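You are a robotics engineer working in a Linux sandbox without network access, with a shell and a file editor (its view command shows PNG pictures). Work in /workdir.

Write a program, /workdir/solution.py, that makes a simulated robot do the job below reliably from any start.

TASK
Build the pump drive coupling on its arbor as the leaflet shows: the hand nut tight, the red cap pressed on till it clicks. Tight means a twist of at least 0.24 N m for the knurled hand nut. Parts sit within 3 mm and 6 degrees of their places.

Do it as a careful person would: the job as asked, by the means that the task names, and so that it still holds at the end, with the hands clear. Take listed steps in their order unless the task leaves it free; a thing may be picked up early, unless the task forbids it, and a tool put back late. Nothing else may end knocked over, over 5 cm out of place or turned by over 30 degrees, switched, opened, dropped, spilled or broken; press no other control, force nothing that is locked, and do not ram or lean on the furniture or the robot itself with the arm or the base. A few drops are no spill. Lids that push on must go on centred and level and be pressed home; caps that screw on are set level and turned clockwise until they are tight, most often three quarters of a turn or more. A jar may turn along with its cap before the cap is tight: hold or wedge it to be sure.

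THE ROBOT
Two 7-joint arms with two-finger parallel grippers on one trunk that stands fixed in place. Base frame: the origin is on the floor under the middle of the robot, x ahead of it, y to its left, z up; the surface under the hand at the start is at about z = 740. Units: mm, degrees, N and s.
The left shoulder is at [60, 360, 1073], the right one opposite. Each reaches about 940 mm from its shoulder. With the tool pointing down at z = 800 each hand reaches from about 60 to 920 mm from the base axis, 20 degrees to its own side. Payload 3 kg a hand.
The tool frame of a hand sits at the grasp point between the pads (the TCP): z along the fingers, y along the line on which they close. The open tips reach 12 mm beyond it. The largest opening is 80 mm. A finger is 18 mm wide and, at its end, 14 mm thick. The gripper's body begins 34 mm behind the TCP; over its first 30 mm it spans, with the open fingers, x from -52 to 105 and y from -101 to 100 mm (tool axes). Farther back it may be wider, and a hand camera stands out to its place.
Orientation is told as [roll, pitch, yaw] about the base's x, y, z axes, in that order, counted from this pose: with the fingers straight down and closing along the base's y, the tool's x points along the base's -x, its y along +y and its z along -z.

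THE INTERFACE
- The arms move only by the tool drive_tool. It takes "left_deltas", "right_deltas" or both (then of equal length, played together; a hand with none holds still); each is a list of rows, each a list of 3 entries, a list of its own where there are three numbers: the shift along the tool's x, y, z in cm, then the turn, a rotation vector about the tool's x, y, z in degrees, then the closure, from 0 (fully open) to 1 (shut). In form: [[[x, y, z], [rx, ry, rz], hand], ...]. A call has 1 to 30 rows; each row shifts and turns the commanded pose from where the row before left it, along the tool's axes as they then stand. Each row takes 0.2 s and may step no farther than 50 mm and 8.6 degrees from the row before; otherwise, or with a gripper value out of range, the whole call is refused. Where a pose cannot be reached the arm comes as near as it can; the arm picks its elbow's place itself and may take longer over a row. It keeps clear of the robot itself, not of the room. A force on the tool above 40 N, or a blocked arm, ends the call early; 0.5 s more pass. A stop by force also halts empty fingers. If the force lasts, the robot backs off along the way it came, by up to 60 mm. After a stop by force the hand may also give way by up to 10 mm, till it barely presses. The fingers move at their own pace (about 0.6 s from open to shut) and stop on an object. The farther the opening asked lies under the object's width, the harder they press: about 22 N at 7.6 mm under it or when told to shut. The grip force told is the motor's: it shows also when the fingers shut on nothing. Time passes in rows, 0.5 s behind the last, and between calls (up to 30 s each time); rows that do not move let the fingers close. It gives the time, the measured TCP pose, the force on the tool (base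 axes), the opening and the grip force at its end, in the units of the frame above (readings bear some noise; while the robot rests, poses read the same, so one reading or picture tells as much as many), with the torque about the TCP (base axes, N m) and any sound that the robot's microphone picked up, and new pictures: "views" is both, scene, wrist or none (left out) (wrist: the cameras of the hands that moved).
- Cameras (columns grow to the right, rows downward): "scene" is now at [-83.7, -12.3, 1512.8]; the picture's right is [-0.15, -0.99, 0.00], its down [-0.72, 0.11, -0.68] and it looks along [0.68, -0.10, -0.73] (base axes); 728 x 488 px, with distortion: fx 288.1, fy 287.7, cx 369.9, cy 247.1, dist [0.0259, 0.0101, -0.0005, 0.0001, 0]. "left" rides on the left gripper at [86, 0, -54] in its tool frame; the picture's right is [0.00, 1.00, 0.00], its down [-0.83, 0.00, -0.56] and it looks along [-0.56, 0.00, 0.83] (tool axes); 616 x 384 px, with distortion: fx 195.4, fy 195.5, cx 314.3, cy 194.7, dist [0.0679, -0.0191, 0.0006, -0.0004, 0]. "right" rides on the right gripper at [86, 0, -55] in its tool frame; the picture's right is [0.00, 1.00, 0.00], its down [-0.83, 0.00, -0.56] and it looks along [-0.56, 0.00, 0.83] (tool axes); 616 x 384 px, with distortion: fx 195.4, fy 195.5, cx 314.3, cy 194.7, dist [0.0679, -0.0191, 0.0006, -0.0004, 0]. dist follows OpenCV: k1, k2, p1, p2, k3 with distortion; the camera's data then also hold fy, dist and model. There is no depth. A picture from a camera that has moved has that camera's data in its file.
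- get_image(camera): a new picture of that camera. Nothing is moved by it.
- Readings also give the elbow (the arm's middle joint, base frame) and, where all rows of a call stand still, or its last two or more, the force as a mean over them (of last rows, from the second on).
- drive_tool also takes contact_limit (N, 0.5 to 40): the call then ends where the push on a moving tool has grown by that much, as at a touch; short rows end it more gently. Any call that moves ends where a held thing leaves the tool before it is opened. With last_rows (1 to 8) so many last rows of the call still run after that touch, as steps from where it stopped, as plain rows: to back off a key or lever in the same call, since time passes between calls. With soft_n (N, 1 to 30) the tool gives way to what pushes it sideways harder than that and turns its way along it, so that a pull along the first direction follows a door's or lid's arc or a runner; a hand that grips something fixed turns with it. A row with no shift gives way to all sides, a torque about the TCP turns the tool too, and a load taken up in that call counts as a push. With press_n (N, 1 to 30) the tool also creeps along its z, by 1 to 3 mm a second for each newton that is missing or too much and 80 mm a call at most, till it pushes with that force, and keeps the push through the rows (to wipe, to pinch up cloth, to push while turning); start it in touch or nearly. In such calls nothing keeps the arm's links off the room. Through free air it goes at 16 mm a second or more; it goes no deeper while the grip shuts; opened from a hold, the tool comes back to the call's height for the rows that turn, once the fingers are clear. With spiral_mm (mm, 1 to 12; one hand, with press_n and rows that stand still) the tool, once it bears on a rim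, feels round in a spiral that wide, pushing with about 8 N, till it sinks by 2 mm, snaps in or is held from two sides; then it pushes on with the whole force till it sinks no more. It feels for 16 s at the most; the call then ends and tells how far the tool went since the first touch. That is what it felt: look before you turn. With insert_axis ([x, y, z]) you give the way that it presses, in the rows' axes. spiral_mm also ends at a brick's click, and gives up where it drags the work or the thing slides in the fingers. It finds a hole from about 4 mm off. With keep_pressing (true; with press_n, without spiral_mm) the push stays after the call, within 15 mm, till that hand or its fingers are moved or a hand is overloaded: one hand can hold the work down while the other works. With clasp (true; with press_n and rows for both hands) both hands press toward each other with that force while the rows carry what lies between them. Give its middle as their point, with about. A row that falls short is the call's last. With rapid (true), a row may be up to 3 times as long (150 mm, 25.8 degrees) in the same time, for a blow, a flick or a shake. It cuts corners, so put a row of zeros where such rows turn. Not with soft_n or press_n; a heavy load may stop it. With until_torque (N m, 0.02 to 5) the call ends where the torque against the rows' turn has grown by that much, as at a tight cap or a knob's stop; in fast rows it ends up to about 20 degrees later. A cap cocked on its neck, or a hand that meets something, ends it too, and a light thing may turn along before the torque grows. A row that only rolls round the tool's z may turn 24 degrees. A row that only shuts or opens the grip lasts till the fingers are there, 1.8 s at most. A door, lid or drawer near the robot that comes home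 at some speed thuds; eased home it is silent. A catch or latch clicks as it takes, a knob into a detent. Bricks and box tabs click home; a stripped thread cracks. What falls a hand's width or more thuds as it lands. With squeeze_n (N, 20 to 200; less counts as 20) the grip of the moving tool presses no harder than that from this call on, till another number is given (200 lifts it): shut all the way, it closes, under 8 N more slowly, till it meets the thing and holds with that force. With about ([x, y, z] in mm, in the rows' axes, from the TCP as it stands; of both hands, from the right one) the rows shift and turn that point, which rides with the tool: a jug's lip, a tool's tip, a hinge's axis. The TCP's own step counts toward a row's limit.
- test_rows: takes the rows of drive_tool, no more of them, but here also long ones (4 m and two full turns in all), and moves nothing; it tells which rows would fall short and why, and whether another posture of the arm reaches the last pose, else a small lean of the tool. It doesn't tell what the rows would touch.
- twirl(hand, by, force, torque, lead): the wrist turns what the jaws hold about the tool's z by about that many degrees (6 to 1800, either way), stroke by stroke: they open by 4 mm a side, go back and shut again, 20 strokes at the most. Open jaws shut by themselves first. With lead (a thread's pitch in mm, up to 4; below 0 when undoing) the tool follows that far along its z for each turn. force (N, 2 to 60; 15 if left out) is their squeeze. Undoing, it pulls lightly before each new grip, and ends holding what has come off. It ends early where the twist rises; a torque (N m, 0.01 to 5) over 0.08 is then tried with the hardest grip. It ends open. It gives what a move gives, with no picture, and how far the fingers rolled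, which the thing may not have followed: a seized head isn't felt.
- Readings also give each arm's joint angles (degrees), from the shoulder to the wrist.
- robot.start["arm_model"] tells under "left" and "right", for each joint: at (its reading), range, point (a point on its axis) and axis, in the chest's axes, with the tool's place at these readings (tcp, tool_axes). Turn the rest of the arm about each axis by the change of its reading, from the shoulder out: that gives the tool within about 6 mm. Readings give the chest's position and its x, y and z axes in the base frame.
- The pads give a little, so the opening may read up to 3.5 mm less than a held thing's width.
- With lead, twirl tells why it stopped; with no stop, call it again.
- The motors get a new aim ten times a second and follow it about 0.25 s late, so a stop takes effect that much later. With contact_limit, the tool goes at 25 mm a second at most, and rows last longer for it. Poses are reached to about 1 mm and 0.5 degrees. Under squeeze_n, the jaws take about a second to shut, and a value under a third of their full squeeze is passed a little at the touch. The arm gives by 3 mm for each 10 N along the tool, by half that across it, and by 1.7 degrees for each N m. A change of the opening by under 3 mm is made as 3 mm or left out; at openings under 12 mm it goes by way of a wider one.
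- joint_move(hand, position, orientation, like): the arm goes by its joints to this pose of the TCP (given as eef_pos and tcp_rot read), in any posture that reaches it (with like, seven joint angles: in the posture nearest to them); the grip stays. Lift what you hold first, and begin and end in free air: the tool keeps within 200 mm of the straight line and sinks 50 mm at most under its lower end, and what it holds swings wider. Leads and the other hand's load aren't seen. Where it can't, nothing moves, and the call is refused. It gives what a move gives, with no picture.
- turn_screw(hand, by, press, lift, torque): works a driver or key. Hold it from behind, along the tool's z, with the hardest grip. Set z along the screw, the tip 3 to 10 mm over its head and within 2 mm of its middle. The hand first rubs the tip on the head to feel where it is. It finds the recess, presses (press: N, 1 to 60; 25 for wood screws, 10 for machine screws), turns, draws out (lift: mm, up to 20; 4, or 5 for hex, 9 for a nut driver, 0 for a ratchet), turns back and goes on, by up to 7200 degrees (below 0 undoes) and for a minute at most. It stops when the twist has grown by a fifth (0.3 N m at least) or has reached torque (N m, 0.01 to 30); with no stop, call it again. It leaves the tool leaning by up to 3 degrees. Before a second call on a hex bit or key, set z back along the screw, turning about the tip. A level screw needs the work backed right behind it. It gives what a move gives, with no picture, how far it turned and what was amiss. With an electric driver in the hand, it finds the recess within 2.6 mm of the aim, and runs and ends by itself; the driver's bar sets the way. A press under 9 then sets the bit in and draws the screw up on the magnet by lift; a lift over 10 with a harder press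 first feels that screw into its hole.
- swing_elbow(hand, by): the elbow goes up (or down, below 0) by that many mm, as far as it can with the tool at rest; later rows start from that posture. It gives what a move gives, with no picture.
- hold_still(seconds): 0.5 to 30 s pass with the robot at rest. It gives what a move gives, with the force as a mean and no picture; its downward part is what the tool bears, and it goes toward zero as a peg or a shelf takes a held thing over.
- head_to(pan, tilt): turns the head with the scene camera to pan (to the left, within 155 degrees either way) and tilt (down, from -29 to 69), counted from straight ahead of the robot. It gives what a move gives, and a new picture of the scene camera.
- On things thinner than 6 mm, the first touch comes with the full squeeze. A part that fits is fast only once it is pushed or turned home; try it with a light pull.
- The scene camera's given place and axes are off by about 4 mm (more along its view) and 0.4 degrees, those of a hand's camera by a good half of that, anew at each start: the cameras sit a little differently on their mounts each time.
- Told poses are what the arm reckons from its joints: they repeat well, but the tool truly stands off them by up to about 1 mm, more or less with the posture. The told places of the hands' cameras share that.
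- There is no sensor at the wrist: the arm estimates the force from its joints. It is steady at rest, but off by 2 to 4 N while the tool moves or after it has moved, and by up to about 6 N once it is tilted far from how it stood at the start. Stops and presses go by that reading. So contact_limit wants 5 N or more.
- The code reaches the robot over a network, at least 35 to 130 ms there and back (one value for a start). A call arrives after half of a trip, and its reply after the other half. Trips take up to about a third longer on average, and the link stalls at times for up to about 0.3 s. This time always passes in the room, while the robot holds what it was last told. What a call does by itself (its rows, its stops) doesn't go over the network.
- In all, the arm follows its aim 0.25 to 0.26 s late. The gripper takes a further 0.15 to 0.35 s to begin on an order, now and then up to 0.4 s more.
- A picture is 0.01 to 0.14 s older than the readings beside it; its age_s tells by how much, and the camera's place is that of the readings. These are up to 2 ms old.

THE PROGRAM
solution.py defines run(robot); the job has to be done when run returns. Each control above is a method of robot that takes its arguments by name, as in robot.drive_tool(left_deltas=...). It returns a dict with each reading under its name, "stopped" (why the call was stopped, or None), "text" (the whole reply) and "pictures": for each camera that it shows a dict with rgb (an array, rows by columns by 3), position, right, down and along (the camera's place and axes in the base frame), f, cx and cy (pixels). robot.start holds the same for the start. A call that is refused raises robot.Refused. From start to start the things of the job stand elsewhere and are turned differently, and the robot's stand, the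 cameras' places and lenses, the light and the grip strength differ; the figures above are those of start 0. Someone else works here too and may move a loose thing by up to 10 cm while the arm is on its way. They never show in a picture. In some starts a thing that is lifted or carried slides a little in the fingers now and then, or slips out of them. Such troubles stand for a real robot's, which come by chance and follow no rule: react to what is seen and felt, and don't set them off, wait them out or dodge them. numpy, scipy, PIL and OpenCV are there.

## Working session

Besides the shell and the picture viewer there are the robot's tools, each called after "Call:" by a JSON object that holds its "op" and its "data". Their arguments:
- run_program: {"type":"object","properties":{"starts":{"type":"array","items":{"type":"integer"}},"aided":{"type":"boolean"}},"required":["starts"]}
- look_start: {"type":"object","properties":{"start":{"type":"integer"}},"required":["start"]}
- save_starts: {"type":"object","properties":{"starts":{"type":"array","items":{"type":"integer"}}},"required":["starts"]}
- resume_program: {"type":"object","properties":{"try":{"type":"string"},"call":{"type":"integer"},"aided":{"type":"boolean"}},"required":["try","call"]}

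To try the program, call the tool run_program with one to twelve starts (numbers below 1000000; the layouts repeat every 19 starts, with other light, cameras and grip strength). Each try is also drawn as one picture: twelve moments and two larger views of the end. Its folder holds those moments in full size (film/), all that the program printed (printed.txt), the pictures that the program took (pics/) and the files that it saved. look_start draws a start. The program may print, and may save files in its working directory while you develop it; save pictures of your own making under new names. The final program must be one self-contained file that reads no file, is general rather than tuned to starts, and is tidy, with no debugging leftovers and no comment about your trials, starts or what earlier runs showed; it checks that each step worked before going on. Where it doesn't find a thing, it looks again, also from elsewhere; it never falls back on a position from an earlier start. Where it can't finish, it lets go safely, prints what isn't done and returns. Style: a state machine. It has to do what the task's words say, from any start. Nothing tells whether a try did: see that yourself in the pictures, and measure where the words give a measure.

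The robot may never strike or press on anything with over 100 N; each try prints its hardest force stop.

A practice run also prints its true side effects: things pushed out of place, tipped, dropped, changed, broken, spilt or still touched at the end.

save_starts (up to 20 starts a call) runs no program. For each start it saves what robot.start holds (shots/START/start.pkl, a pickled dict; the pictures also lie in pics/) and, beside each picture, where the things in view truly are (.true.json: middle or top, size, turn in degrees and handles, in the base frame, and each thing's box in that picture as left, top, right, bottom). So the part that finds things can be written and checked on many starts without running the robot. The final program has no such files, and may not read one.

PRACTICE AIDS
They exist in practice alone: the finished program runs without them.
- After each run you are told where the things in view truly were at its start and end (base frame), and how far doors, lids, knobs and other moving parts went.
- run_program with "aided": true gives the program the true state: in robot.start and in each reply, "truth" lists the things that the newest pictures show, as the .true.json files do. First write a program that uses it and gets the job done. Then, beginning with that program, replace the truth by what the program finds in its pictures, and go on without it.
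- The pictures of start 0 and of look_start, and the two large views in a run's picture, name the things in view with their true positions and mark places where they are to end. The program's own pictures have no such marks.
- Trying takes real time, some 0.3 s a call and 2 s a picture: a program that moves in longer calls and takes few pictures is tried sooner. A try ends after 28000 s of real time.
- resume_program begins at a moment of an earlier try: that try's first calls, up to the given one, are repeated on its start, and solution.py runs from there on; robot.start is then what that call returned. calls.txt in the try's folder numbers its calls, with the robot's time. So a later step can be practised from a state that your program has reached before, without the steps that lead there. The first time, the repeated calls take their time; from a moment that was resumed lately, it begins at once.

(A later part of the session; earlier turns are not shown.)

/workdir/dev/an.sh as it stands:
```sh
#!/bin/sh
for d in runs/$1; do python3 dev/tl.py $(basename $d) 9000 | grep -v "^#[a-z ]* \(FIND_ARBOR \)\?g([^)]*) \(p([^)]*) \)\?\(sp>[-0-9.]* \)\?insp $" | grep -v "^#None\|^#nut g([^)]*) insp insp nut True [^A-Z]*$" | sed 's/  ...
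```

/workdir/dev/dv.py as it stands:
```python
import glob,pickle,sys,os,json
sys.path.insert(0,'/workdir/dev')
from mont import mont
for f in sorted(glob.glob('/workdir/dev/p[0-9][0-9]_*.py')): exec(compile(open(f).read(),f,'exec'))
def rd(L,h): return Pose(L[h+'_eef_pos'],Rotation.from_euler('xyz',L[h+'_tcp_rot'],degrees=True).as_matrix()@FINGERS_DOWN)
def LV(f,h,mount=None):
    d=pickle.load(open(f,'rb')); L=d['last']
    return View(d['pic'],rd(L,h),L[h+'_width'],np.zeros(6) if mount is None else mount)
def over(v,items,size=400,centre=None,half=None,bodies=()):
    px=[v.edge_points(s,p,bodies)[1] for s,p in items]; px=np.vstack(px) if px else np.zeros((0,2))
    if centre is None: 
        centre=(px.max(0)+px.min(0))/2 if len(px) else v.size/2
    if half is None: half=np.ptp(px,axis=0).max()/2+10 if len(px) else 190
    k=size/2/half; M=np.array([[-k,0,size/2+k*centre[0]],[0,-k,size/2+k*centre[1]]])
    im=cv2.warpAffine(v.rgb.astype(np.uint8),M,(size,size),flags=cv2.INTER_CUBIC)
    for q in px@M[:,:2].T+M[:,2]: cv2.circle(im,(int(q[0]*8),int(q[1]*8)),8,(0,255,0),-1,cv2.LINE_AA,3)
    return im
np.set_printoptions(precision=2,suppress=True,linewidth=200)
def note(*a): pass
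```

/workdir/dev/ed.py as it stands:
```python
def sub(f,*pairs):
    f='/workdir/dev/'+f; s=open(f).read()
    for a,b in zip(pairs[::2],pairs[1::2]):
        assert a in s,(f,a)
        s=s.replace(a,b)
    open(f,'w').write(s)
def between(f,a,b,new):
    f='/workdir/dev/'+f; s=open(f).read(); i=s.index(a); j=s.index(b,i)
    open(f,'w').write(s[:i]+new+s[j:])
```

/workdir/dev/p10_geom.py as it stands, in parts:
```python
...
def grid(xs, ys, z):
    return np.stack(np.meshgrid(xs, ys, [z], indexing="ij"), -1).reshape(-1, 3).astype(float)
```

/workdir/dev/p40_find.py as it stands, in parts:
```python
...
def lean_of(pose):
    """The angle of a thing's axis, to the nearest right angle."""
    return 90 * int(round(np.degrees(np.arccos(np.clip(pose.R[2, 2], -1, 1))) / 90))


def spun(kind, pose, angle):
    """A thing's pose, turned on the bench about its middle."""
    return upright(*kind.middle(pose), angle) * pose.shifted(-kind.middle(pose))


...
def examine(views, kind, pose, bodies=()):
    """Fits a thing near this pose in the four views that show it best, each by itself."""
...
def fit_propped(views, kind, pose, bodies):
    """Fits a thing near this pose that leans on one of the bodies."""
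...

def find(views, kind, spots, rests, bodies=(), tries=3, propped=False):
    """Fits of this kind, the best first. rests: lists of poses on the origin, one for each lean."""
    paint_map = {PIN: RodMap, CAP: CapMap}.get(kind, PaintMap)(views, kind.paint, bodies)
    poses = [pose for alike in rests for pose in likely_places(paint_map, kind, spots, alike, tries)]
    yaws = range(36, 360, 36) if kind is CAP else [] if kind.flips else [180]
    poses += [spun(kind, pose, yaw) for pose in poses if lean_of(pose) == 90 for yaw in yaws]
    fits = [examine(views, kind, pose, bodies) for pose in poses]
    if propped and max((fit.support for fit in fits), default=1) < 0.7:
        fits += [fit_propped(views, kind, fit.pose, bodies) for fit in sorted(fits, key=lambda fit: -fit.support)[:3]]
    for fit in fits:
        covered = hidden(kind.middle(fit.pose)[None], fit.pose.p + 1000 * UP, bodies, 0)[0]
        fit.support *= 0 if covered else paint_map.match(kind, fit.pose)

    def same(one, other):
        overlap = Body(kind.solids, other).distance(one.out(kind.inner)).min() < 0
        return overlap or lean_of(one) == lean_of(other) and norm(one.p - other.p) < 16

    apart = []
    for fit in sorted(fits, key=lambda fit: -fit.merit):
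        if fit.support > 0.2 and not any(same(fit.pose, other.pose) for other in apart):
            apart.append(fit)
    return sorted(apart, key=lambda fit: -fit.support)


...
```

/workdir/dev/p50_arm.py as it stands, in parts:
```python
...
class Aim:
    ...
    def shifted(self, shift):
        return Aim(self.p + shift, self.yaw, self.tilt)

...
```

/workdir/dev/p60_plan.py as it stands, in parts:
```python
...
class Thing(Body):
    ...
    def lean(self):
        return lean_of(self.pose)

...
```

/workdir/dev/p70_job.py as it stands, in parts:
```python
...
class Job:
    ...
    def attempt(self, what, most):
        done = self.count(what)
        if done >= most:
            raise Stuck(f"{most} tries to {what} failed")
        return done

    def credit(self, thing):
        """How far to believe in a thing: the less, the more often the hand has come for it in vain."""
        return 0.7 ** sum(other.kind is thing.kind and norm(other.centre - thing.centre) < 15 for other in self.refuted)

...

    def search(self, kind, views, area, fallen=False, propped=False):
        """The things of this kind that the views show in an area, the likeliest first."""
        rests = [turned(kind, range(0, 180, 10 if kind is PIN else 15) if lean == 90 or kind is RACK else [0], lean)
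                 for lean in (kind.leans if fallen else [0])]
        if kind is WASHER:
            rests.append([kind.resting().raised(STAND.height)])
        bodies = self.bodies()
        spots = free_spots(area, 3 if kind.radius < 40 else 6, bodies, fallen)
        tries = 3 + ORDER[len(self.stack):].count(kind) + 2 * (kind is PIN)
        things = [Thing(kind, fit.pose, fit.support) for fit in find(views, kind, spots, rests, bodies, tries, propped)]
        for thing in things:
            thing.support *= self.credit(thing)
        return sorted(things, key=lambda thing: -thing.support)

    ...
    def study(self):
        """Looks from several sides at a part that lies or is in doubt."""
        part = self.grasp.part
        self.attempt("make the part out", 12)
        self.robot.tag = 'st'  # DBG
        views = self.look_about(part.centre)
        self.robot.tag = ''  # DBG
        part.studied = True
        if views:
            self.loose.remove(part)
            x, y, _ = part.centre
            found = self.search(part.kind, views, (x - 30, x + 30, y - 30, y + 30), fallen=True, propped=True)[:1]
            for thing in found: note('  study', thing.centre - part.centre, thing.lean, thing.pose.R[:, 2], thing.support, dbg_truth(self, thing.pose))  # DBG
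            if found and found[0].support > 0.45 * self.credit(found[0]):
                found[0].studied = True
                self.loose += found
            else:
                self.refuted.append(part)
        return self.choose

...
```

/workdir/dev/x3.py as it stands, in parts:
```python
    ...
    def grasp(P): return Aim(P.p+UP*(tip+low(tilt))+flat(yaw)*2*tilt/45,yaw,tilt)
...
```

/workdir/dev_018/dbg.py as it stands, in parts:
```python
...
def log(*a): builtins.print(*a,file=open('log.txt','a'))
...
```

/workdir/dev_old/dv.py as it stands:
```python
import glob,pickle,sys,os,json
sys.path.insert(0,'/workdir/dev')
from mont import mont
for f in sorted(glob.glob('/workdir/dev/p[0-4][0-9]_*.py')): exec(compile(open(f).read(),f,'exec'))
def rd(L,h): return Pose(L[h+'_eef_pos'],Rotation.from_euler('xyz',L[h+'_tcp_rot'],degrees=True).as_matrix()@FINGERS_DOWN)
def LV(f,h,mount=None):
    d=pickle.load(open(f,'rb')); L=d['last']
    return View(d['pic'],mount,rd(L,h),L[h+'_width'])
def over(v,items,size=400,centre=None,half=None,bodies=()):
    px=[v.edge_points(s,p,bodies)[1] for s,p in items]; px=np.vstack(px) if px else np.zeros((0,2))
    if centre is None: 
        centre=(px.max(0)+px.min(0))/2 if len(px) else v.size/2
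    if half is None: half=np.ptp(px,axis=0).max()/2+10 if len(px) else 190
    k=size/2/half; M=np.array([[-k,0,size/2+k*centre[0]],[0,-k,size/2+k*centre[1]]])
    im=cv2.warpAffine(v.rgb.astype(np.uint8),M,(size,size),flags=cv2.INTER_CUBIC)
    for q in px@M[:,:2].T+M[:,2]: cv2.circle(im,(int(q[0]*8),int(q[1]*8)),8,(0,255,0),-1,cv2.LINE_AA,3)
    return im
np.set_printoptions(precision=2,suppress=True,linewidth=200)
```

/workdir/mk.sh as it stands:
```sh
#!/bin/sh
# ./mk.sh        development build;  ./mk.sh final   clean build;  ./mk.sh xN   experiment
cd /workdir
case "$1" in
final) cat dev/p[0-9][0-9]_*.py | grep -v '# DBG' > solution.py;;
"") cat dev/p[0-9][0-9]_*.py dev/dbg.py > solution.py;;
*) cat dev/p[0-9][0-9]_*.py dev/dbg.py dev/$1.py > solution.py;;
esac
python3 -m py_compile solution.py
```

```bash
cd /workdir/dev; grep -v "stock\|   pic" ../runs/041_start94/log.txt | sed -n 1,70p | cut -c1-200; cat g1.py | head -30; cat dbg.py
```

```text
STATE find_arbor drive hub 0.0
STATE calibrate drive hub 34.5
  calib [685.87 -14.21 740.25] 0.28 0.8 [-0.8  -2.08  2.31 -0.19  0.16  0.11]
  calib [684.46 -16.57 740.24] 0.15 0.81 [ 0.18  2.38  1.54 -0.24 -0.24 -0.17]
STATE choose drive hub 69.3
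  grasp left [887.14 322.96 768.88] -130.0 45 o 62.0 tip 14 0.0 0 0 sk 0.0 cost 20.34 q3 13.4
STATE approach drive hub 57.7
   nb drive hub [ 0.26 -0.83  0.12] 0.86 172
   nb cap [0. 0. 0.] 0.0 0
   nb collar [0. 0. 0.] 0.0 0
   nb pin [0. 0. 0.] 0.0 0
   nb pin rack [ 0.62 -0.25  0.02] 0.83 81
  close [-0.54 -2.12  0.  ] -43.75 0.02 265 err [-58.8  59.6  -0.1] tilt 0 yaw -42.7
STATE miss drive hub 100.1
STATE survey drive hub 102.4
STATE choose drive hub 132.8
STATE choose drive hub 132.8
STATE survey drive hub 132.8
STATE choose drive hub 205.1
  untwist [-18.9  -2.3  17.2  90.4   0.9  91.6  -1.6]
STATE survey drive hub 230.9
  untwist [-3.7 -1.9  2.5 89.9  0.1 92.2 -1.3]
STATE choose drive hub 286.8
  untwist [-10.6  -2.2   9.2  90.3   0.4  91.8  -1.2]
STATE study drive hub 323.5
  study [10.22 -0.99  0.02] 0 [ 0. -0.  1.] 0.17 err [11.8  0.5 -0.2] tilt 0 yaw 0.9
STATE choose drive hub 328.4
STATE survey drive hub 328.4
STATE choose drive hub 380.5
  untwist [-9.  -2.1  7.6 90.2  0.4 91.8 -1.4]
STATE study drive hub 406.0
  study [10.43 -0.83  0.04] 0 [ 0. -0.  1.] 0.12 err [11.5  0.2 -0.2] tilt 0 yaw 0.5
STATE choose drive hub 410.9
STATE survey drive hub 410.9
STATE choose drive hub 463.4
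  untwist [-12.6  -2.1  11.3  90.1   0.3  91.9  -1.1]
STATE survey drive hub 501.9
STATE choose drive hub 555.7
  untwist [-12.   -2.4  10.6  90.5   0.6  91.5  -1.6]
STATE survey drive hub 583.1
STATE choose drive hub 637.4
  untwist [-17.2  -2.4  15.6  90.5   0.8  91.5  -1.8]
STATE study drive hub 675.6
  study [ 9.99 -1.01  0.02] 0 [ 0. -0.  1.] 0.04 err [11.9  0.5 -0.2] tilt 0 yaw 0.9
STATE choose drive hub 680.4
STATE survey drive hub 680.4
STATE choose drive hub 732.6
  untwist [-21.5  -2.4  19.8  90.4   0.8  91.7  -1.8]
STATE study drive hub 758.5
  study [10.62 -0.76  0.03] 0 [ 0. -0.  1.] 0.03 err [11.8  0.4 -0.2] tilt 0 yaw 0.8
STATE choose drive hub 763.4
STATE survey drive hub 763.4
GIVE UP Traceback (most recent call last):
  File "solution.py", line 1289, in run
    state = state()
  File "solution.py", line 1520, in survey
    round_number = self.attempt("find the part where a hand can take it", 8)
  File "solution.py", line 1347, in attempt
    raise Stuck(f"{most} tries to {what} failed")
<run_path>.Stuck: 8 tries to find the part where a hand can take it failed

import glob,re,sys,collections,numpy as np
S=collections.defaultdict(list)
for pat in sys.argv[1:]:
  for f in sorted(glob.glob('runs/'+pat+'/log.txt')):
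    kind=None;pics=0
    for l in open(f):
        if l.startswith('STATE'):
            w=l.split(); state=w[1]; kind=' '.join(w[2:-1]); pics=0
        if l.startswith('   pic'): pics+=1
        if l.startswith('  inspect'):
            m=re.match(r'  inspect \[(.*?)\] (\S+) (\S+) (\S+)(.*)',l)
            S[kind].append((float(m[3]),int(m[4]),pics,f[5:16],m[1],m[5]))
for k,v in S.items():
    v.sort(); print(k,len(v),np.percentile([x[0] for x in v],[5,25,50]))
    for x in v[:7]:
        if x[0]<0.62: print('    ',x)
import pickle,builtins
def log(*a): builtins.print(*a,file=open('log.txt','a'))
np.set_printoptions(precision=2,suppress=True,linewidth=200)
NM={'square-bore drive hub':'drive hub','spacer collar':'collar','drive pin':'pin','coupling bush':'bush','pump-side hub':'pump hub','thrust washer':'washer','knurled hand nut':'nut','thread guard cap':'cap'}
class Spy:
    def __init__(s,r): s._r=r; s.n=0; s.start=r.start; s.Refused=r.Refused; s.last=r.start; s.tag=''; s.note={}; s.seen={}
    def __getattr__(s,k):
        f=getattr(s._r,k)
        def g(**a):
            r=f(**a); s.n+=1
            if k=='get_image':
                pickle.dump(dict(pic=r['pictures'][a['camera']],last={x:y for x,y in s.last.items() if x!='pictures'},truth=r.get('truth'),h=a['camera'],**s.note),open(f"v{s.n:03d}_{a['camera'][0]}_{s.tag}.pkl",'wb'))
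                log(f'   pic {s.n}')
                s.truth=r.get('truth')
                for t in s.truth or []: s.seen[t['name'],tuple(t['centre'])]=t
            elif k=='test_rows':
                if 'every row is in reach' not in r['text']: log('   TEST',r['text'][:150].replace('would fall short',''))
            else:
                s.last=r
                if 'thud' in r['text'] or 'left the tool' in r['text']: s.seen={}; log('   DROP at',r['left_eef_pos'],r['right_eef_pos'])
                extra=[l for l in r['text'].split('\n') if not l.startswith(('left','right','chest','head','time_s','truth','stops so far'))]
                if extra: log(f'   [{s.n}]',' | '.join(extra)[:330].replace('the force on the tool','F').replace("the commanded pose now lies on the row's line, as far along as the tool got",'..'))
            return r
        return g
def show(a,tag=''):
    print(f'[{a.robot.n}]',tag,a.pose.p,'rot',rotvec(a.pose.R@a.aim.pose.R.T),'F',a.force,'T',a.torque,'w',a.width,a.reply[a.name+'_finger_force'])

NM.update({'pin rack':'pin rack','washer stand':'washer stand','coupling leaflet':'leaflet'})
def note(*a):
    log(*[np.round(x,2) if isinstance(x,(float,np.ndarray)) else x for x in a])
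def dbg_truth(job,pose,kind=None):
    kind=kind or job.kind; T=[t for t in getattr(job.robot,'truth',None) or [] if NM.get(t['name'])==kind.name]
    if not T: return ''
    c=pose.out([0,0,kind.height/2]); t=min(T,key=lambda t:norm(t['centre']-c))
    return f"err {np.round(c-t['centre'],1)} tilt {t['tilt']}"+(f" yaw {wrap(pose.yaw-t['yaw']-90,kind.period):.1f}" if kind.period else '')
def dbg_stock(job):
    keep=getattr(job.robot,'truth',None); job.robot.truth=list(job.robot.seen.values())
    for t in job.tall[:1]+job.holders+job.loose: note('   stock',t.kind.name,t.pose.p,round(t.pose.yaw),t.support,dbg_truth(job,t.pose,t.kind))
    for t in job.robot.truth:
        if t['tilt']>5: note('   TILTED',t)
    job.robot.seen={}; job.robot.truth=keep
```

```bash
cd /workdir/dev; python3 r91.py; grep -v "   pic" ../runs/041_start91/log.txt | grep -n "DROP" ; grep -v "   pic" ../runs/041_start91/log.txt | awk '/DROP/{f=1} f' | grep -v "stock \(leaflet\|pin rack\|washer\|pump\|bush\|cap\|nut\|collar\)" | cut -c1-170 | head -90
```

```text
['v201_r_st.pkl', 'v204_r_st.pkl', 'v207_r_st.pkl', 'v210_r_st.pkl', 'v262_r_st.pkl', 'v265_r_st.pkl', 'v268_r_st.pkl', 'v271_r_st.pkl', 'v549_r_st.pkl', 'v552_r_st.pkl', 'v555_r_st.pkl', 'v558_r_st.pkl']
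[640.48 -72.63 781.89] 114.34076668555983 0.7508735184011788 141 0.4313995880358218 0.32941987641074655
[576.52  49.57 915.66] 0.7406182289123535 42 0.0
[ 512.84 -131.88  915.16] 0.6581159234046936 35 0.09229411162182825
[ 695.58 -195.37  914.96] 0.9913883209228516 28 0.0
[759.27 -14.12 914.96] 0.7210014462471008 35 1.0
[645.36 -69.07 781.84] [-0.64  0.77  0.  ] 0.4122235519983984 141
169:   DROP at [613.5, -82.1, 930.4] [599.6, -370.3, 1279.4]
   DROP at [613.5, -82.1, 930.4] [599.6, -370.3, 1279.4]
   [160] heard: thud | stopped in row 16 (left hand): the held thing left the tool; the commanded pose is now the measured one
STATE recover pin 328.8
STATE lost pin 328.8
STATE inspect pin 330.0
  register [-0.03  0.59  0.83] 0.85 185
  seat 1 0.4 28
  untwist [-5.5 -2.1  4.4 90.2  0.  92.  -1.1]
  register [-0.2  -0.63 -0.05] 0.86 224
  register [ 1.14  0.14 -0.25] 0.86 222
  register [-0.5   1.   -0.04] 0.77 238
  register [-0.32 -0.82  0.34] 0.88 279
  seat 5 0.22 157
  inspect [0.24 1.17 1.65] -0.38 0.22 157 err [-30.8 -14.8   6.3] tilt 90
STATE survey pin 361.5
  untwist [-5.7 -2.   4.5 90.1  0.2 91.9 -1.1]
STATE take_stock pin 401.4
   stock pin [636.42 -95.39 782.09] 90 0.46 err [-4.7 -0.9  0.1] tilt 90
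   TILTED {'name': 'drive pin', 'centre': [640.0, -73.0, 782.0], 'size': [12.0, 12.0, 44.0], 'yaw': 25.0, 'tilt': 90, 'foot_top_z': [774.0, 790.0]}
STATE choose pin 401.4
STATE study pin 401.4
  study [10.17  7.14 -0.05] 90 [-0.61  0.79  0.  ] 0.23 err [5.5 6.2 0. ] tilt 90
STATE choose pin 440.8
STATE survey pin 440.8
  untwist [-19.7  -2.2  18.1  90.1   0.8  92.   -1.6]
STATE take_stock pin 536.4
   stock pin [650.68 -91.21 782.05] 146 0.34 err [1.1 1.1 0. ] tilt 90
   TILTED {'name': 'drive pin', 'centre': [640.0, -73.0, 782.0], 'size': [12.0, 12.0, 44.0], 'yaw': 25.0, 'tilt': 90, 'foot_top_z': [774.0, 790.0]}
STATE choose pin 536.4
  untwist [-19.2  -2.3  17.7  90.3   0.6  91.8  -1.4]
STATE study pin 570.3
  study [-0.97 -0.27 -0.01] 90 [-0.43  0.91  0.  ] 0.28 err [0.2 0.8 0. ] tilt 90
STATE choose pin 592.9
STATE survey pin 592.9
  untwist [-8.4 -2.2  7.1 90.4  0.4 91.7 -1.4]
STATE take_stock pin 687.0
   stock pin [817.81  70.27 745.92] 117 0.34 err [153.  180.4 -42.1] tilt 0
   TILTED {'name': 'drive pin', 'centre': [640.0, -73.0, 782.0], 'size': [12.0, 12.0, 44.0], 'yaw': 25.0, 'tilt': 90, 'foot_top_z': [774.0, 790.0]}
STATE choose pin 687.0
  untwist [-11.3  -2.   10.   90.1   0.3  92.   -1.1]
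STATE choose pin 722.6
STATE survey pin 722.6
STATE take_stock pin 807.5
   stock pin [ 820.97 -298.77  745.91] 56 0.26 err [ 170.7 -139.1  -42.1] tilt 0
   TILTED {'name': 'drive pin', 'centre': [640.0, -73.0, 782.0], 'size': [12.0, 12.0, 44.0], 'yaw': 25.0, 'tilt': 90, 'foot_top_z': [774.0, 790.0]}
STATE choose pin 807.5
  untwist [-5.1 -2.1  3.9 90.2  0.3 91.8 -1.3]
STATE survey pin 842.7
STATE take_stock pin 926.0
   stock pin [820.13  22.04 745.9 ] 90 0.23 err [158.2 132.5 -42.1] tilt 0
   TILTED {'name': 'drive pin', 'centre': [640.0, -73.0, 782.0], 'size': [12.0, 12.0, 44.0], 'yaw': 25.0, 'tilt': 90, 'foot_top_z': [774.0, 790.0]}
STATE choose pin 926.0
  untwist [-10.4  -2.2   9.   90.4   0.4  91.7  -1.3]
STATE survey pin 961.1
STATE take_stock pin 1045.3
   stock pin [823.89  68.68 745.9 ] 108 0.25 err [155.4 177.8 -42.1] tilt 0
   TILTED {'name': 'drive pin', 'centre': [640.0, -73.0, 782.0], 'size': [12.0, 12.0, 44.0], 'yaw': 25.0, 'tilt': 90, 'foot_top_z': [774.0, 790.0]}
STATE choose pin 1045.3
STATE survey pin 1045.3
STATE take_stock pin 1158.7
   stock pin [818.08  72.52 745.91] 123 0.22 err [153.9 182.8 -42.1] tilt 0
   TILTED {'name': 'drive pin', 'centre': [640.0, -73.0, 782.0], 'size': [12.0, 12.0, 44.0], 'yaw': 25.0, 'tilt': 90, 'foot_top_z': [774.0, 790.0]}
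STATE choose pin 1158.7
  untwist [-5.9 -2.3  4.6 90.4  0.3 91.6 -1.4]
STATE survey pin 1195.0
STATE take_stock pin 1278.4
   stock pin [649.94 -90.64 782.04] 117 0.24 err [0.9 1.9 0. ] tilt 90
   TILTED {'name': 'drive pin', 'centre': [640.0, -73.0, 782.0], 'size': [12.0, 12.0, 44.0], 'yaw': 25.0, 'tilt': 90, 'foot_top_z': [774.0, 790.0]}
STATE choose pin 1278.4
STATE study pin 1278.4
  study [ 0.52 -0.7  -0.01] 90 [-0.4   0.91  0.  ] 0.19 err [1.4 1.2 0. ] tilt 90
STATE choose pin 1334.6
STATE survey pin 1334.6
GIVE UP Traceback (most recent call last):
  File "solution.py", line 1289, in run
    state = state()
  File "solution.py", line 1520, in survey
    round_number = self.attempt("find the part where a hand can take it", 8)
  File "solution.py", line 1347, in attempt
    raise Stuck(f"{most} tries to {what} failed")
<run_path>.Stuck: 8 tries to find the part where a hand can take it failed
```

```bash
cd /workdir; python3 - <<'E'
import glob,re
for f in sorted(glob.glob('runs/0[2-4]*/log.txt')):
    st=None
    for l in open(f):
        if l.startswith('STATE'): st=l.strip()
        if l.startswith('  study') and ' pin ' in st: print(f[5:-8],st.split()[-1],l.strip()[:150])
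E
du -sh runs; df -h /workdir | tail -1; nproc
```

```text
026_start1 510.4 study [2.61 3.67 0.01] 90 [-0.6  0.8  0. ] 0.68 err [ 0.2  1.  -0.1] tilt 90
026_start1 618.5 study [  1.68 -10.15   0.06] 90 [0.89 0.45 0.  ] 0.53 err [  4.9 -13.   -0.2] tilt 90
026_start1 701.1 study [ 2.09 -0.86  0.05] 90 [0.89 0.45 0.  ] 0.33 err [ 1.  -0.5 -0.2] tilt 90
026_start2 502.0 study [ 0.87 -2.14 -0.  ] 90 [-0.49  0.87  0.  ] 0.58 err [-3.5 -6.5 -0.1] tilt 90
026_start3 461.0 study [-1.79 -2.58 -0.  ] 90 [-0.97  0.25  0.  ] 0.65 err [-1.5 -4.4 -0.1] tilt 90
026_start3 558.0 study [-1.67 -1.08 -0.  ] 90 [-0.2   0.98  0.  ] 0.43 err [1.3 0.1 0.2] tilt 90
026_start3 609.6 study [-1.35 -2.61 -0.01] 90 [-0.99  0.12  0.  ] 0.61 err [-1.1 -3.4 -0.1] tilt 90
026_start3 977.3 study [17.33 16.2  -0.03] 90 [ 1. -0.  0.] 0.39 err [ 66.2 304.7 -42.1] tilt 0
026_start3 1467.8 study [ 14.93 -12.62   0.  ] 90 [ 1. -0.  0.] 0.47 err [ 64.5 150.1 -42.1] tilt 0
027_start18 208.8 study [ 0.45  1.02 -0.02] 0 [0. 0. 1.] 0.88 err [ 0.7  1.  -0.5] tilt 0
027_start18 376.6 study [0.33 1.09 4.48] 90 [-0.15  0.96 -0.24] 0.76 err [-0.7  0.4 -0.6] tilt 104
027_start18 429.2 study [ 3.38  7.98 -0.  ] 90 [-0.92  0.4   0.  ] 0.52 err [ 1.   5.  -0.1] tilt 90
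027_start18 489.1 study [ 3.28 -1.56 -1.49] 0 [0. 0. 1.] 0.95 err [ 0.4  0.8 -0.5] tilt 0
027_start18 576.0 study [ 2.13 -1.11 -2.86] 90 [-0.72  0.7   0.  ] 0.74 err [ 0.3 -0.1 -2.5] tilt 90
027_start7 333.9 study [-0.72  0.34 -0.55] 90 [ 0.77  0.64 -0.04] 0.56 err [-0.3 -1.1 -0.6] tilt 90
029_start10 346.3 study [-1.36 -1.1  -0.02] 0 [0. 0. 1.] 0.43 err [ 0.2 -2.2 -0.5] tilt 0
031_start46 331.6 study [-0.54 -2.95  0.  ] 0 [0. 0. 1.] 0.36 err [ 0.1 -0.1 -0.5] tilt 0
032_start41 479.1 study [ 0.54  0.37 -0.02] 0 [0. 0. 1.] 0.44 err [ 0.8 -0.4 -0.5] tilt 0
034_start20 359.6 study [-2.61  0.73 -2.5 ] 90 [0.78 0.63 0.02] 0.58 err [-1.3  0.  -2.6] tilt 90
034_start20 438.7 study [-0.41 -0.03 -0.14] 90 [-0.86  0.52  0.  ] 0.75 err [ 0.1  0.1 -0.1] tilt 90
034_start20 513.9 study [ 1.29  1.95 -5.06] 90 [-0.99  0.13  0.02] 0.7 err [-0.5  0.5 -5.1] tilt 90
034_start20 600.4 study [-1.98  5.98 -0.01] 90 [-0.04  1.    0.  ] 0.7 err [ 173.8 -161.8  -42.1] tilt 0
034_start23 371.9 study [-8.38  0.43  0.  ] 90 [1.   0.03 0.  ] 0.69 err [-2.   1.9 -0.1] tilt 90
034_start23 480.7 study [ 3.34  1.5  -1.28] 90 [-0.37  0.92 -0.09] 0.65 err [ 1.1 -0.2 -1.4] tilt 90
034_start23 542.0 study [ 2.97 -0.57 -0.36] 0 [0. 0. 1.] 0.93 err [ 0.4  0.3 -0.5] tilt 0
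034_start25 344.4 study [-1.48 -0.44 -0.01] 90 [0.24 0.97 0.  ] 0.68 err [-3.7  0.3 -0.1] tilt 90
034_start25 418.0 study [ 3.41 -2.4  -0.01] 90 [0.3  0.95 0.  ] 0.63 err [-1.8  0.5 -0.1] tilt 90
034_start25 492.1 study [-1.04 -0.84  0.27] 90 [-0.84  0.55  0.  ] 0.71 err [-1.3 -0.7 -0.1] tilt 90
034_start28 322.6 study [ 0.87 -2.14  0.01] 90 [0.44 0.9  0.  ] 0.64 err [ 3.8 -2.3 -0.1] tilt 90
034_start28 423.2 study [-0.25  3.51 -2.23] 90 [ 0.95  0.32 -0.02] 0.63 err [-1.2  2.1 -2.3] tilt 90
034_start28 471.7 study [ 7.74 -5.9   0.61] 90 [-0.8  0.6  0. ] 0.67 err [-1.7  0.5 -0.1] tilt 90
034_start30 330.4 study [ 0.38 -0.33 -3.43] 90 [-0.81  0.57 -0.15] 0.59 err [ 1.6  1.9 -3.5] tilt 90
034_start30 410.0 study [-4.01 -7.17  5.36] 90 [-0.7   0.62 -0.36] 0.52 err [-5.  -5.9  5.3] tilt 90
034_start30 601.4 study [-5.68 -0.3  -0.  ] 90 [0.22 0.98 0.  ] 0.69 err [-1.3 -0.9 -0.1] tilt 90
034_start33 315.0 study [-0.72  0.67 -0.  ] 90 [-0.74  0.67  0.  ] 0.67 err [-1.8 -0.7 -0.1] tilt 90
034_start33 393.2 study [3.02 2.22 0.09] 90 [-0.74  0.68 -0.03] 0.7 err [-0.1  0.5 -0. ] tilt 90
034_start33 466.1 study [-12.69   5.23  -1.2 ] 90 [-0.86  0.52  0.  ] 0.73 err [-1.3 -1.  -0.1] tilt 90
034_start33 622.9 study [ 0.81 -1.15 -4.86] 90 [-0.85  0.52 -0.08] 0.36 err [ 1.   0.2 -5. ] tilt 90
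035_start57 351.3 study [ 4.17 -1.57 -0.  ] 90 [0.93 0.37 0.  ] 0.57 err [ 5.6 -0.1 -0.1] tilt 90
037_start66 319.8 study [ 0.7   0.29 -0.01] 90 [-0.99  0.16  0.  ] 0.65 err [-2.1 -0.7 -0.1] tilt 90
037_start66 468.8 study [-0.72 -6.35 -0.  ] 90 [ 1.   -0.07  0.  ] 0.57 err [-0.  -1.7 -0.1] tilt 90
037_start66 673.0 study [ 1.68  0.58 -0.  ] 90 [-0.85  0.52  0.  ] 0.6 err [-3.  -1.6 -0.1] tilt 90
038_start76 286.2 study [-0.41  0.17 -0.01] 0 [0. 0. 1.] 0.66 err [-0.6 -1.  -0.5] tilt 0
038_start77 336.1 study [-2.52  0.18 -0.01] 0 [0. 0. 1.] 0.62 err [-1.4  0.6 -0.5] tilt 0
038_start78 434.1 study [-0.27  0.66 -0.  ] 90 [0.62 0.79 0.  ] 0.69 err [-0.1  0.1 -0.1] tilt 90
038_start78 492.1 study [-2.41 -5.14  0.11] 90 [-0.95  0.31  0.  ] 0.7 err [-0.2 -3.3 -0.1] tilt 90
038_start79 381.6 study [ 0.33 -0.28 -0.  ] 90 [0.9  0.44 0.  ] 0.71 err [ 0.2 -1.3 -0.1] tilt 90
038_start79 445.0 study [ 2.16  1.66 -0.01] 90 [0.63 0.77 0.  ] 0.58 err [ 3.3 -2.8 -0.1] tilt 90
040_start89 778.0 study [-1.58 -0.54 -0.01] 0 [0. 0. 1.] 0.91 err [-1.  -0.9 -0.5] tilt 0
040_start89 1067.9 study [ 0.08 -0.33  0.01] 0 [0. 0. 1.] 0.48 err [-0.1 -0.8 -0.5] tilt 0
041_start91 401.4 study [10.17  7.14 -0.05] 90 [-0.61  0.79  0.  ] 0.23 err [5.5 6.2 0. ] tilt 90
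041_start91 570.3 study [-0.97 -0.27 -0.01] 90 [-0.43  0.91  0.  ] 0.28 err [0.2 0.8 0. ] tilt 90
041_start91 1278.4 study [ 0.52 -0.7  -0.01] 90 [-0.4   0.91  0.  ] 0.19 err [1.4 1.2 0. ] tilt 90
041_start93 432.2 study [-0.91 -1.17 -0.01] 0 [0. 0. 1.] 0.59 err [ 1.4 -0.7 -0.5] tilt 0
041_start95 327.0 study [-0.4  -0.04 -0.01] 0 [0. 0. 1.] 0.64 err [ 1.2  1.5 -0.5] tilt 0
14G	runs
/dev/vda        252G   16G   66G  19% /
2
```

```bash
cd /workdir/dev; cat sv.py | head -40; cat st.py | head -60
```

```text
from dv import *
NM={'square-bore drive hub':'drive hub','spacer collar':'collar','drive pin':'pin','coupling bush':'bush','pump-side hub':'pump hub','thrust washer':'washer','knurled hand nut':'nut','thread guard cap':'cap','pin rack':'rack','washer stand':'stand','coupling leaflet':'leaflet'}
def survey(d):
    vs=[];T={}
    for f in sorted(glob.glob(d+'/v*_sv.pkl')):
        p=pickle.load(open(f,'rb')); vs.append(LV(f,p['h']))
        for t in p['truth'] or []: T[(t['name'],tuple(t['centre']))]=t
    return vs,list(T.values())
"""offline test of study rounds: st.py runglob"""
from pins import *
import re,time
def studies(d):
    out=[];cur=None
    for l in open(d+'/log.txt'):
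        if l.startswith('STATE'):
            cur=None
            if l.split()[1]=='study': cur=(' '.join(l.split()[2:-1]),[]); out.append(cur)
        elif cur and l.startswith('   pic'): cur[1].append(glob.glob(d+'/v%03d_*'%int(l.split()[1]))[0])
    return [o for o in out if o[1]]
def ang(p): return np.degrees(np.arccos(np.clip(p.R[2,2],-1,1)))
if __name__=='__main__':
  for d in sorted(glob.glob('../runs/'+sys.argv[1])):
    for name,fs in studies(d)[:int(sys.argv[2])]:
        vs,A,B,loose=load(d,fs); kind=KS[name]; t0=time.time()
        B=B+loose; mid=np.mean([v.hand.p for v in vs],0)
        tg=min([b for b in B if getattr(b,'kind',0) is kind and hasattr(b,'t')],key=lambda b:norm((b.t['centre']-mid)[:2])-100*(b.t['tilt']>3)); B.remove(tg); c=np.array(tg.t['centre'])
        B=[b for b in B if not hasattr(b,'t') or b.t['tilt']<3]
        rests=[turned(kind,range(0,180,10 if kind is PIN else 15) if lean==90 else [0],lean) for lean in kind.leans]
        r=find(vs,kind,free_spots((c[0]-27,c[0]+33,c[1]-32,c[1]+28),3,B,True),rests,B,5,True)
        print(d[8:],name,len(vs),'true tilt',tg.t['tilt'],[(np.round(kind.middle(x.pose)-c,1).tolist(),round(ang(x.pose)),round(x.support,2),x.count) for x in r[:2]],round(time.time()-t0),flush=True)
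```

```bash
cd /workdir/dev; cat pins.py; (python3 st.py '034*' 9 > /tmp/st_old_a.txt 2>&1 &) ; for p in '037*' '038*' '041_start91' '027*'; do python3 st.py "$p" 9; done > /tmp/st_old_b.txt 2>&1; sleep 20; cat /tmp/st_old_a.txt /tmp/st_old_b.txt | grep " pin "
```

```text
"""collect survey sets with truth -> sets.pkl (lists of files + world)"""
from sv import *
LAY=pickle.load(open('layouts.pkl','rb'))
KS={k.name:k for k in ORDER}; KS.update(rack=RACK,stand=STAND)
def rounds(d):
    fs=sorted(glob.glob(d+'/v*.pkl')); out=[]
    sv=[f for f in fs if f.endswith('_sv.pkl')]
    if not d.split('/')[-1].startswith(('012','013')): out.append(fs[:8])
    out+=[sv[k:k+8] for k in range(0,len(sv)-7,8)]
    return out
def first_white(d,h):
    p=pickle.load(open(sorted(glob.glob(d+'/v*_%s_*.pkl'%h[0]))[0],'rb')); return View(p['pic'],rd(p['last'],h),80).white
def load(d,fs):
    st=int(d.split('start')[1]); T={}; mounts={}
    for f in sorted(glob.glob(d+'/v*.pkl')):
        if len(mounts)==2: break
        if f.endswith('align.pkl') or f.endswith('_sv.pkl'): pass
    ms=[np.array([float(x) for x in l.split('[')[-1].strip(' ]\n').split()]) for l in open(d+'/log.txt') if l.startswith('  calib')] if os.path.exists(d+'/log.txt') else []
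    vs=[];white={}
    for f in fs:
        p=pickle.load(open(f,'rb')); h=p['h']; m=ms[(h=='left')==(int(d.split('/')[-1][:3])<20)] if len(ms)==2 else np.zeros(6)
        v=View(p['pic'],rd(p['last'],h),p['last'][h+'_width'],m,white.get(h,first_white(d,h))); white[h]=v.white; vs.append(v)
        for t in p['truth'] or []: T[(t['name'],tuple(t['centre']))]=t
    T=list(T.values()); L=LAY[st%19]; tr=lambda n,T=L:[t for t in T if NM.get(t['name'])==n]
    A=np.array(tr('rack')[0]['centre'])-[90,255,10]
    Lf=tr('leaflet')[0]; LP=upright(*Lf['centre'][:2],BENCH,Lf['yaw']+90)*Pose([-90,0,0])
    wall=lambda b,d: Body([Solid((500,2000),-100,1500,(500+d,0))],upright(*A[:2],BENCH,b),12)
    B=[Thing(ARBOR,Pose(A),margin=1),Thing(LEAFLET,LP,margin=12),wall(0,395),wall(-90,625)]; loose=[]
    for t in T:
        k=NM.get(t['name'])
        if k not in KS: continue
        th=Thing(KS[k],upright(*t['centre'][:2],t['foot_top_z'][0],t['yaw']+90)); th.t=t
        if k in('rack','stand') or t['foot_top_z'][0]>760: B.append(th)
        else: loose.append(th)
    return vs,A,B,loose
if __name__=='__main__':
    print(open('../runs/018_start18/log.txt').read()[:900])
034_start20 pin 4 true tilt 90 [([-2.8, -1.0, -0.1], 90, np.float64(0.64), 175)] 3
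034_start20 pin 4 true tilt 90 [([-2.4, -4.6, -0.1], 90, np.float64(0.63), 162)] 3
034_start20 pin 4 true tilt 90 [([-0.9, 1.1, -0.1], 90, np.float64(0.69), 162)] 3
034_start20 pin 1 true tilt 180 [] 0
034_start23 pin 4 true tilt 90 [([-2.0, 1.6, -0.1], 90, np.float64(0.67), 161)] 4
034_start23 pin 4 true tilt 90 [([2.0, 1.3, -0.1], 90, np.float64(0.78), 182)] 1
034_start23 pin 4 true tilt 0 [([0.4, 0.3, -0.5], 0, np.float64(0.93), 165)] 1
034_start25 pin 3 true tilt 90 [([-2.0, 0.1, -0.1], 90, np.float64(0.62), 124)] 3
034_start25 pin 4 true tilt 90 [([5.5, -0.4, -0.1], 90, np.float64(0.56), 171), ([-5.3, 17.2, -0.1], 90, np.float64(0.29), 163)] 3
034_start25 pin 4 true tilt 90 [([-0.9, 0.3, -0.1], 90, np.float64(0.79), 162)] 1
034_start28 pin 4 true tilt 90 [([3.9, -2.4, -0.1], 90, np.float64(0.65), 157)] 3
034_start28 pin 3 true tilt 90 [([-1.5, 1.1, -0.1], 90, np.float64(0.62), 130)] 2
034_start28 pin 4 true tilt 90 [([-1.6, 0.4, -0.1], 90, np.float64(0.68), 173)] 3
037_start66 pin 4 true tilt 90 [([-2.5, -1.9, -0.1], 90, np.float64(0.68), 162)] 3
037_start66 pin 4 true tilt 90 [([-2.0, 0.7, -0.1], 90, np.float64(0.74), 156)] 1
037_start66 pin 4 true tilt 90 [([-1.4, 0.6, -0.1], 90, np.float64(0.74), 163)] 1
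038_start76 pin 4 true tilt 0 [([-0.6, -0.9, -0.5], 0, np.float64(0.94), 168)] 1
038_start77 pin 4 true tilt 0 [([-1.5, 0.6, -0.5], 0, np.float64(0.9), 172)] 1
038_start78 pin 3 true tilt 90 [([-2.0, 1.8, -0.1], 90, np.float64(0.57), 138)] 3
038_start78 pin 4 true tilt 90 [([0.9, 0.9, -0.1], 90, np.float64(0.74), 172)] 1
038_start79 pin 4 true tilt 90 [([4.3, 1.3, -0.1], 90, np.float64(0.66), 172)] 3
038_start79 pin 4 true tilt 90 [([3.9, -3.2, -0.1], 90, np.float64(0.6), 172)] 3
041_start91 pin 4 true tilt 90 [([-0.1, 0.1, 0.0], 89, np.float64(0.34), 153)] 3
041_start91 pin 4 true tilt 90 [([0.1, 0.8, -0.5], 90, np.float64(0.39), 144), ([-16.8, 10.0, -26.5], 90, np.float64(0.21), 72)] 1
041_start91 pin 4 true tilt 90 [([0.2, 2.7, 2.1], 83, np.float64(0.42), 156)] 3
027_start18 pin 4 true tilt 0 [([0.8, 1.1, -0.5], 0, np.float64(0.87), 168)] 1
027_start18 pin 4 true tilt 104 [([-0.5, 0.4, -0.1], 104, np.float64(0.71), 182)] 3
027_start18 pin 2 true tilt 90 [([-0.0, 2.2, -0.1], 90, np.float64(0.46), 59), ([8.0, -14.3, -0.1], 90, np.float64(0.33), 78)] 2
027_start18 pin 4 true tilt 0 [([0.4, 0.8, -0.5], 0, np.float64(0.95), 169)] 1
027_start18 pin 4 true tilt 90 [([-1.2, -1.4, -0.1], 90, np.float64(0.71), 169)] 1
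027_start7 pin 4 true tilt 90 [([0.9, -2.2, 0.0], 90, np.float64(0.51), 169)] 4
```

```bash
cd /workdir/dev; PYTHONPATH=. python3 - <<'E'
from ed import *
sub('p40_find.py','''    if propped and max((fit.support for fit in fits), default=1) < 0.7:
        fits += [fit_propped(views, kind, fit.pose, bodies) for fit in sorted(fits, key=lambda fit: -fit.support)[:3]]
''','''    if close and max((fit.support for fit in fits), default=1) < 0.7:
        fits.sort(key=lambda fit: -fit.support)
        fits += [fit_propped(views, kind, fit.pose, bodies) for fit in fits[:3]]
        if lean_of(fits[0].pose) == 90:
            fits += [examine(views, kind, spun(kind, fits[0].pose, yaw).shifted(shift), bodies)
                     for yaw in (-12, 0, 12) for shift in grid([-5, 0, 5], [-5, 0, 5], 0)]
''','tries=3, propped=False):\n    """Fits of this kind, the best first. rests: lists of poses on the origin, one for each lean."""',
'''tries=3, close=False):
    """Fits of this kind, the best first. rests: lists of poses on the origin, one for each lean.

    close: the views are near enough to make out a thing that leans on another.
    """''')
sub('p70_job.py','fallen=False, propped=False','fallen=False, close=False','bodies, tries, propped)','bodies, tries, close)','fallen=True, propped=True','fallen=True, close=True')
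E
cd ..; ./mk.sh; cd dev; (python3 st.py '034*' 9 > /tmp/st_new_a.txt 2>&1 &) ; for p in '037*' '038*' '041_start91' '027*'; do python3 st.py "$p" 9; done > /tmp/st_new_b.txt 2>&1; sleep 60; cat /tmp/st_new_a.txt /tmp/st_new_b.txt | grep " pin " | sed 's/np.float64//g'; python3 r91.py | tail -3
```

```text
034_start20 pin 4 true tilt 90 [([-1.7, -0.2, -0.1], 90, (0.69), 175)] 5
034_start20 pin 4 true tilt 90 [([-0.5, -0.8, -0.1], 90, (0.75), 167)] 5
034_start20 pin 4 true tilt 90 [([0.8, 0.8, -0.1], 90, (0.73), 160)] 5
034_start20 pin 1 true tilt 180 [] 0
034_start23 pin 4 true tilt 90 [([-2.0, 1.6, -0.1], 90, (0.67), 161)] 5
034_start23 pin 4 true tilt 90 [([2.0, 1.3, -0.1], 90, (0.78), 182)] 1
034_start23 pin 4 true tilt 0 [([0.4, 0.3, -0.5], 0, (0.93), 165)] 1
034_start25 pin 3 true tilt 90 [([-2.6, 2.4, -0.1], 90, (0.7), 129)] 4
034_start25 pin 4 true tilt 90 [([1.2, -0.0, -0.1], 90, (0.59), 162), ([-5.3, 17.2, -0.1], 90, (0.29), 163)] 5
034_start25 pin 4 true tilt 90 [([-0.9, 0.3, -0.1], 90, (0.79), 162)] 1
034_start28 pin 4 true tilt 90 [([-0.1, -0.7, -0.1], 90, (0.75), 156)] 5
034_start28 pin 3 true tilt 90 [([-2.5, 1.5, -0.1], 90, (0.67), 131)] 4
034_start28 pin 4 true tilt 90 [([-1.6, 0.4, -0.1], 90, (0.68), 173)] 6
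037_start66 pin 4 true tilt 90 [([-2.5, -1.9, -0.1], 90, (0.68), 162)] 5
037_start66 pin 4 true tilt 90 [([-2.0, 0.7, -0.1], 90, (0.74), 156)] 1
037_start66 pin 4 true tilt 90 [([-1.4, 0.6, -0.1], 90, (0.74), 163)] 1
038_start76 pin 4 true tilt 0 [([-0.6, -0.9, -0.5], 0, (0.94), 168)] 1
038_start77 pin 4 true tilt 0 [([-1.5, 0.6, -0.5], 0, (0.9), 172)] 1
038_start78 pin 3 true tilt 90 [([-0.1, -0.7, -0.1], 90, (0.7), 139)] 4
038_start78 pin 4 true tilt 90 [([0.9, 0.9, -0.1], 90, (0.74), 172)] 1
038_start79 pin 4 true tilt 90 [([0.4, -0.3, -0.1], 90, (0.8), 176)] 5
038_start79 pin 4 true tilt 90 [([-1.8, 0.2, -0.1], 90, (0.73), 174)] 5
041_start91 pin 4 true tilt 90 [([2.5, 1.9, -0.5], 90, (0.41), 144)] 5
041_start91 pin 4 true tilt 90 [([0.1, 0.8, -0.5], 90, (0.39), 144), ([-16.8, 10.0, -26.5], 90, (0.21), 72)] 1
041_start91 pin 4 true tilt 90 [([1.6, 1.0, -0.5], 90, (0.44), 148)] 5
027_start18 pin 4 true tilt 0 [([0.8, 1.1, -0.5], 0, (0.87), 168)] 1
027_start18 pin 4 true tilt 104 [([-0.5, 0.4, -0.1], 104, (0.71), 182)] 5
027_start18 pin 2 true tilt 90 [([3.5, 0.7, -0.1], 90, (0.51), 64)] 3
027_start18 pin 4 true tilt 0 [([0.4, 0.8, -0.5], 0, (0.95), 169)] 1
027_start18 pin 4 true tilt 90 [([-1.2, -1.4, -0.1], 90, (0.71), 169)] 1
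027_start7 pin 4 true tilt 90 [([-0.1, -1.0, -0.1], 90, (0.61), 173)] 5
[ 695.58 -195.37  914.96] 0.9913883209228516 28 0.0
[759.27 -14.12 914.96] 0.7210014462471008 35 1.0
[640.34 -72.12 781.83] [-0.43  0.9   0.  ] 0.5099376057662843 143
```

```bash
cd /workdir/dev; PYTHONPATH=. python3 - <<'E'
from ed import *
sub('p70_job.py','''        """Looks from several sides at a part that lies or is in doubt."""
        part = self.grasp.part
        self.attempt("make the part out", 12)
''','''        """Looks from several sides at a part that lies or is in doubt; each new look asks for less proof."""
        part = self.grasp.part
        proof = max(0.25, 0.43 - 0.06 * self.attempt("make the part out", 12))
''','found[0].support > 0.45 * self.credit(found[0])','found[0].support > proof * self.credit(found[0])')
E
cd ..; ./mk.sh
```

```text
(no output)
```

Call:
{"op": "run_program", "data": {"starts": [91,94], "aided": true}}

```text
start 91: the program ran to its end; ended at 959 s after 425 calls; force stops 0; side effects: none; picture: runs/042_start91/film.png
truly, at the start (base frame, mm): drive pin middle [792.0, 210.0, 762.0], turned 116.0 degrees; coupling bush middle [947.0, -373.0, 757.0], turned 55.0 degrees; drive pin middle [599.0, 58.0, 762.0], turned 175.0 degrees; coupling bush middle [772.0, -88.0, 757.0], turned -95.0 degrees; drive pin middle [658.0, 37.0, 762.0], turned 34.0 degrees; coupling bush middle [782.0, -398.0, 757.0], turned 39.0 degrees; drive pin middle [621.0, 210.0, 762.0], turned 173.0 degrees; coupling bush middle [633.0, -304.0, 757.0], turned -100.0 degrees; square-bore drive hub middle [430.0, 45.0, 753.0], turned -76.0 degrees; spacer collar middle [427.0, 156.0, 745.0], turned -160.0 degrees; pump-side hub middle [487.0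, -281.0, 756.0], turned -149.0 degrees; thrust washer middle [578.0, -457.0, 754.0], turned -85.0 degrees; knurled hand nut middle [760.0, -160.0, 748.0], turned -105.0 degrees; thread guard cap middle [783.0, 140.0, 747.0], turned -88.0 degrees; coupling leaflet middle [918.0, -91.0, 873.0], turned -88.0 degrees; inlet dust cap middle [565.0, 460.0, 748.0], turned -90.0 degrees
truly, at the end (base frame, mm): drive pin middle [609.0, -89.0, 788.0], turned 75.0 degrees; coupling bush middle [609.0, -141.0, 793.0], turned 135.0 degrees; drive pin middle [661.0, -141.0, 788.0], turned 34.0 degrees; coupling bush middle [608.0, -89.0, 793.0], turned -120.0 degrees; drive pin middle [661.0, -89.0, 788.0], turned -64.0 degrees; coupling bush middle [661.0, -141.0, 793.0], turned -89.0 degrees; coupling bush middle [660.0, -89.0, 793.0], turned -120.0 degrees; square-bore drive hub middle [635.0, -115.0, 777.0], turned -90.0 degrees; pump-side hub middle [635.0, -115.0, 816.0], turned -90.0 degrees; thrust washer middle [635.0, -115.0, 834.0], turned -13.0 degrees; knurled hand nut middle [635.0, -115.0, 844.0], turned -103.0 degrees; thread guard cap middle [635.0, -115.0, 863.0], turned -66.0 degrees
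The coupling is built.

start 94: the program ran to its end; ended at 799 s after 366 calls; force stops 0; side effects: none; picture: runs/042_start94/film.png
truly, at the start (base frame, mm): drive pin middle [770.0, 67.0, 762.0], turned 137.0 degrees; coupling bush middle [696.0, -172.0, 757.0], turned 147.0 degrees; drive pin middle [505.0, 301.0, 762.0], turned -44.0 degrees; coupling bush middle [761.0, -360.0, 757.0], turned -108.0 degrees; drive pin middle [728.0, 237.0, 762.0], turned 58.0 degrees; coupling bush middle [762.0, 27.0, 757.0], turned -179.0 degrees; drive pin middle [632.0, -103.0, 762.0], turned -107.0 degrees; coupling bush middle [887.0, -396.0, 757.0], turned 5.0 degrees; square-bore drive hub middle [888.0, 323.0, 753.0], turned 85.0 degrees; spacer collar middle [660.0, 318.0, 745.0], turned 88.0 degrees; pump-side hub middle [420.0, -174.0, 756.0], turned -118.0 degrees; thrust washer middle [668.0, -283.0, 754.0], turned -121.0 degrees; knurled hand nut middle [539.0, -205.0, 748.0], turned -96.0 degrees; thread guard cap middle [717.0, 327.0, 747.0], turned -114.0 degrees; washer stand middle [668.0, -283.0, 746.0], turned -121.0 degrees; pin rack middle [775.0, 240.0, 750.0], turned -90.0 degrees
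truly, at the end (base frame, mm): drive pin middle [660.0, 12.0, 788.0], turned 56.0 degrees; coupling bush middle [711.0, -41.0, 793.0], turned 29.0 degrees; drive pin middle [712.0, 11.0, 788.0], turned 65.0 degrees; coupling bush middle [712.0, 11.0, 793.0], turned -128.0 degrees; coupling bush middle [659.0, -41.0, 793.0], turned -154.0 degrees; drive pin middle [711.0, -42.0, 788.0], turned 131.0 degrees; coupling bush middle [659.0, 12.0, 793.0], turned -50.0 degrees; square-bore drive hub middle [685.0, -15.0, 777.0], turned 89.0 degrees; pump-side hub middle [685.0, -15.0, 816.0], turned -90.0 degrees; thrust washer middle [685.0, -15.0, 834.0], turned 14.0 degrees; knurled hand nut middle [685.0, -15.0, 844.0], turned -137.0 degrees; thread guard cap middle [685.0, -15.0, 863.0], turned 154.0 degrees
The coupling is built.
```

```bash
cd /workdir; dev/an.sh '042*' 900; cat runs/042_start91/printed.txt runs/042_start94/printed.txt
```

```text
042_start91 
#drive hub FIND_ARBOR g(r y110 t45 c13) p(t45) sp>0.9 insp(z1.95 s0.77 n188 t[0.0]) 
#pin g(r y160 t15 c9) close(0.5 e[2.0, 0.9, -0.5]) sp>-2.0 insp 
#bush !! TEST right hand : row 5 (row 5: joint 2, 7 at its end (1 is at the shoulder); short by 40 !! TEST right hand : row 5 (row 5: joint 2, 7 at its end (1 is at the shoulder); short by 41 !! TEST right hand : row 5 (row 5: joint 2, 7 at its end (1 is at the shoulder); short by 42 !! TEST right hand : row 5 (row 5: joint 2, 7 at its end (1 is at the shoulder); short by 36 g(r y200 t49 c113) p(t49) insp 
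#nut g(r y20 t0 c3) insp insp nut False [0.57 -0.37 96.38] 0.68 err [1.5 1.4 0.2] tilt 0 insp nut True [-0.07 -0.18 96.48] 0.68 err [0.9 0.6 0.5] tilt 0 
#cap g(l y-170 t15 c9) off [-1.4 -0.8 -4.7] 5.33 insp 
042_start94 
#pin g(l y-50 t15 c13) close(0.5 e[1.0, 1.4, -0.5]) insp 
#cap g(l y-30 t0 c4) off [-0.3 -0.4 -7.1] 7.22 insp 
The coupling is built.
The coupling is built.
```

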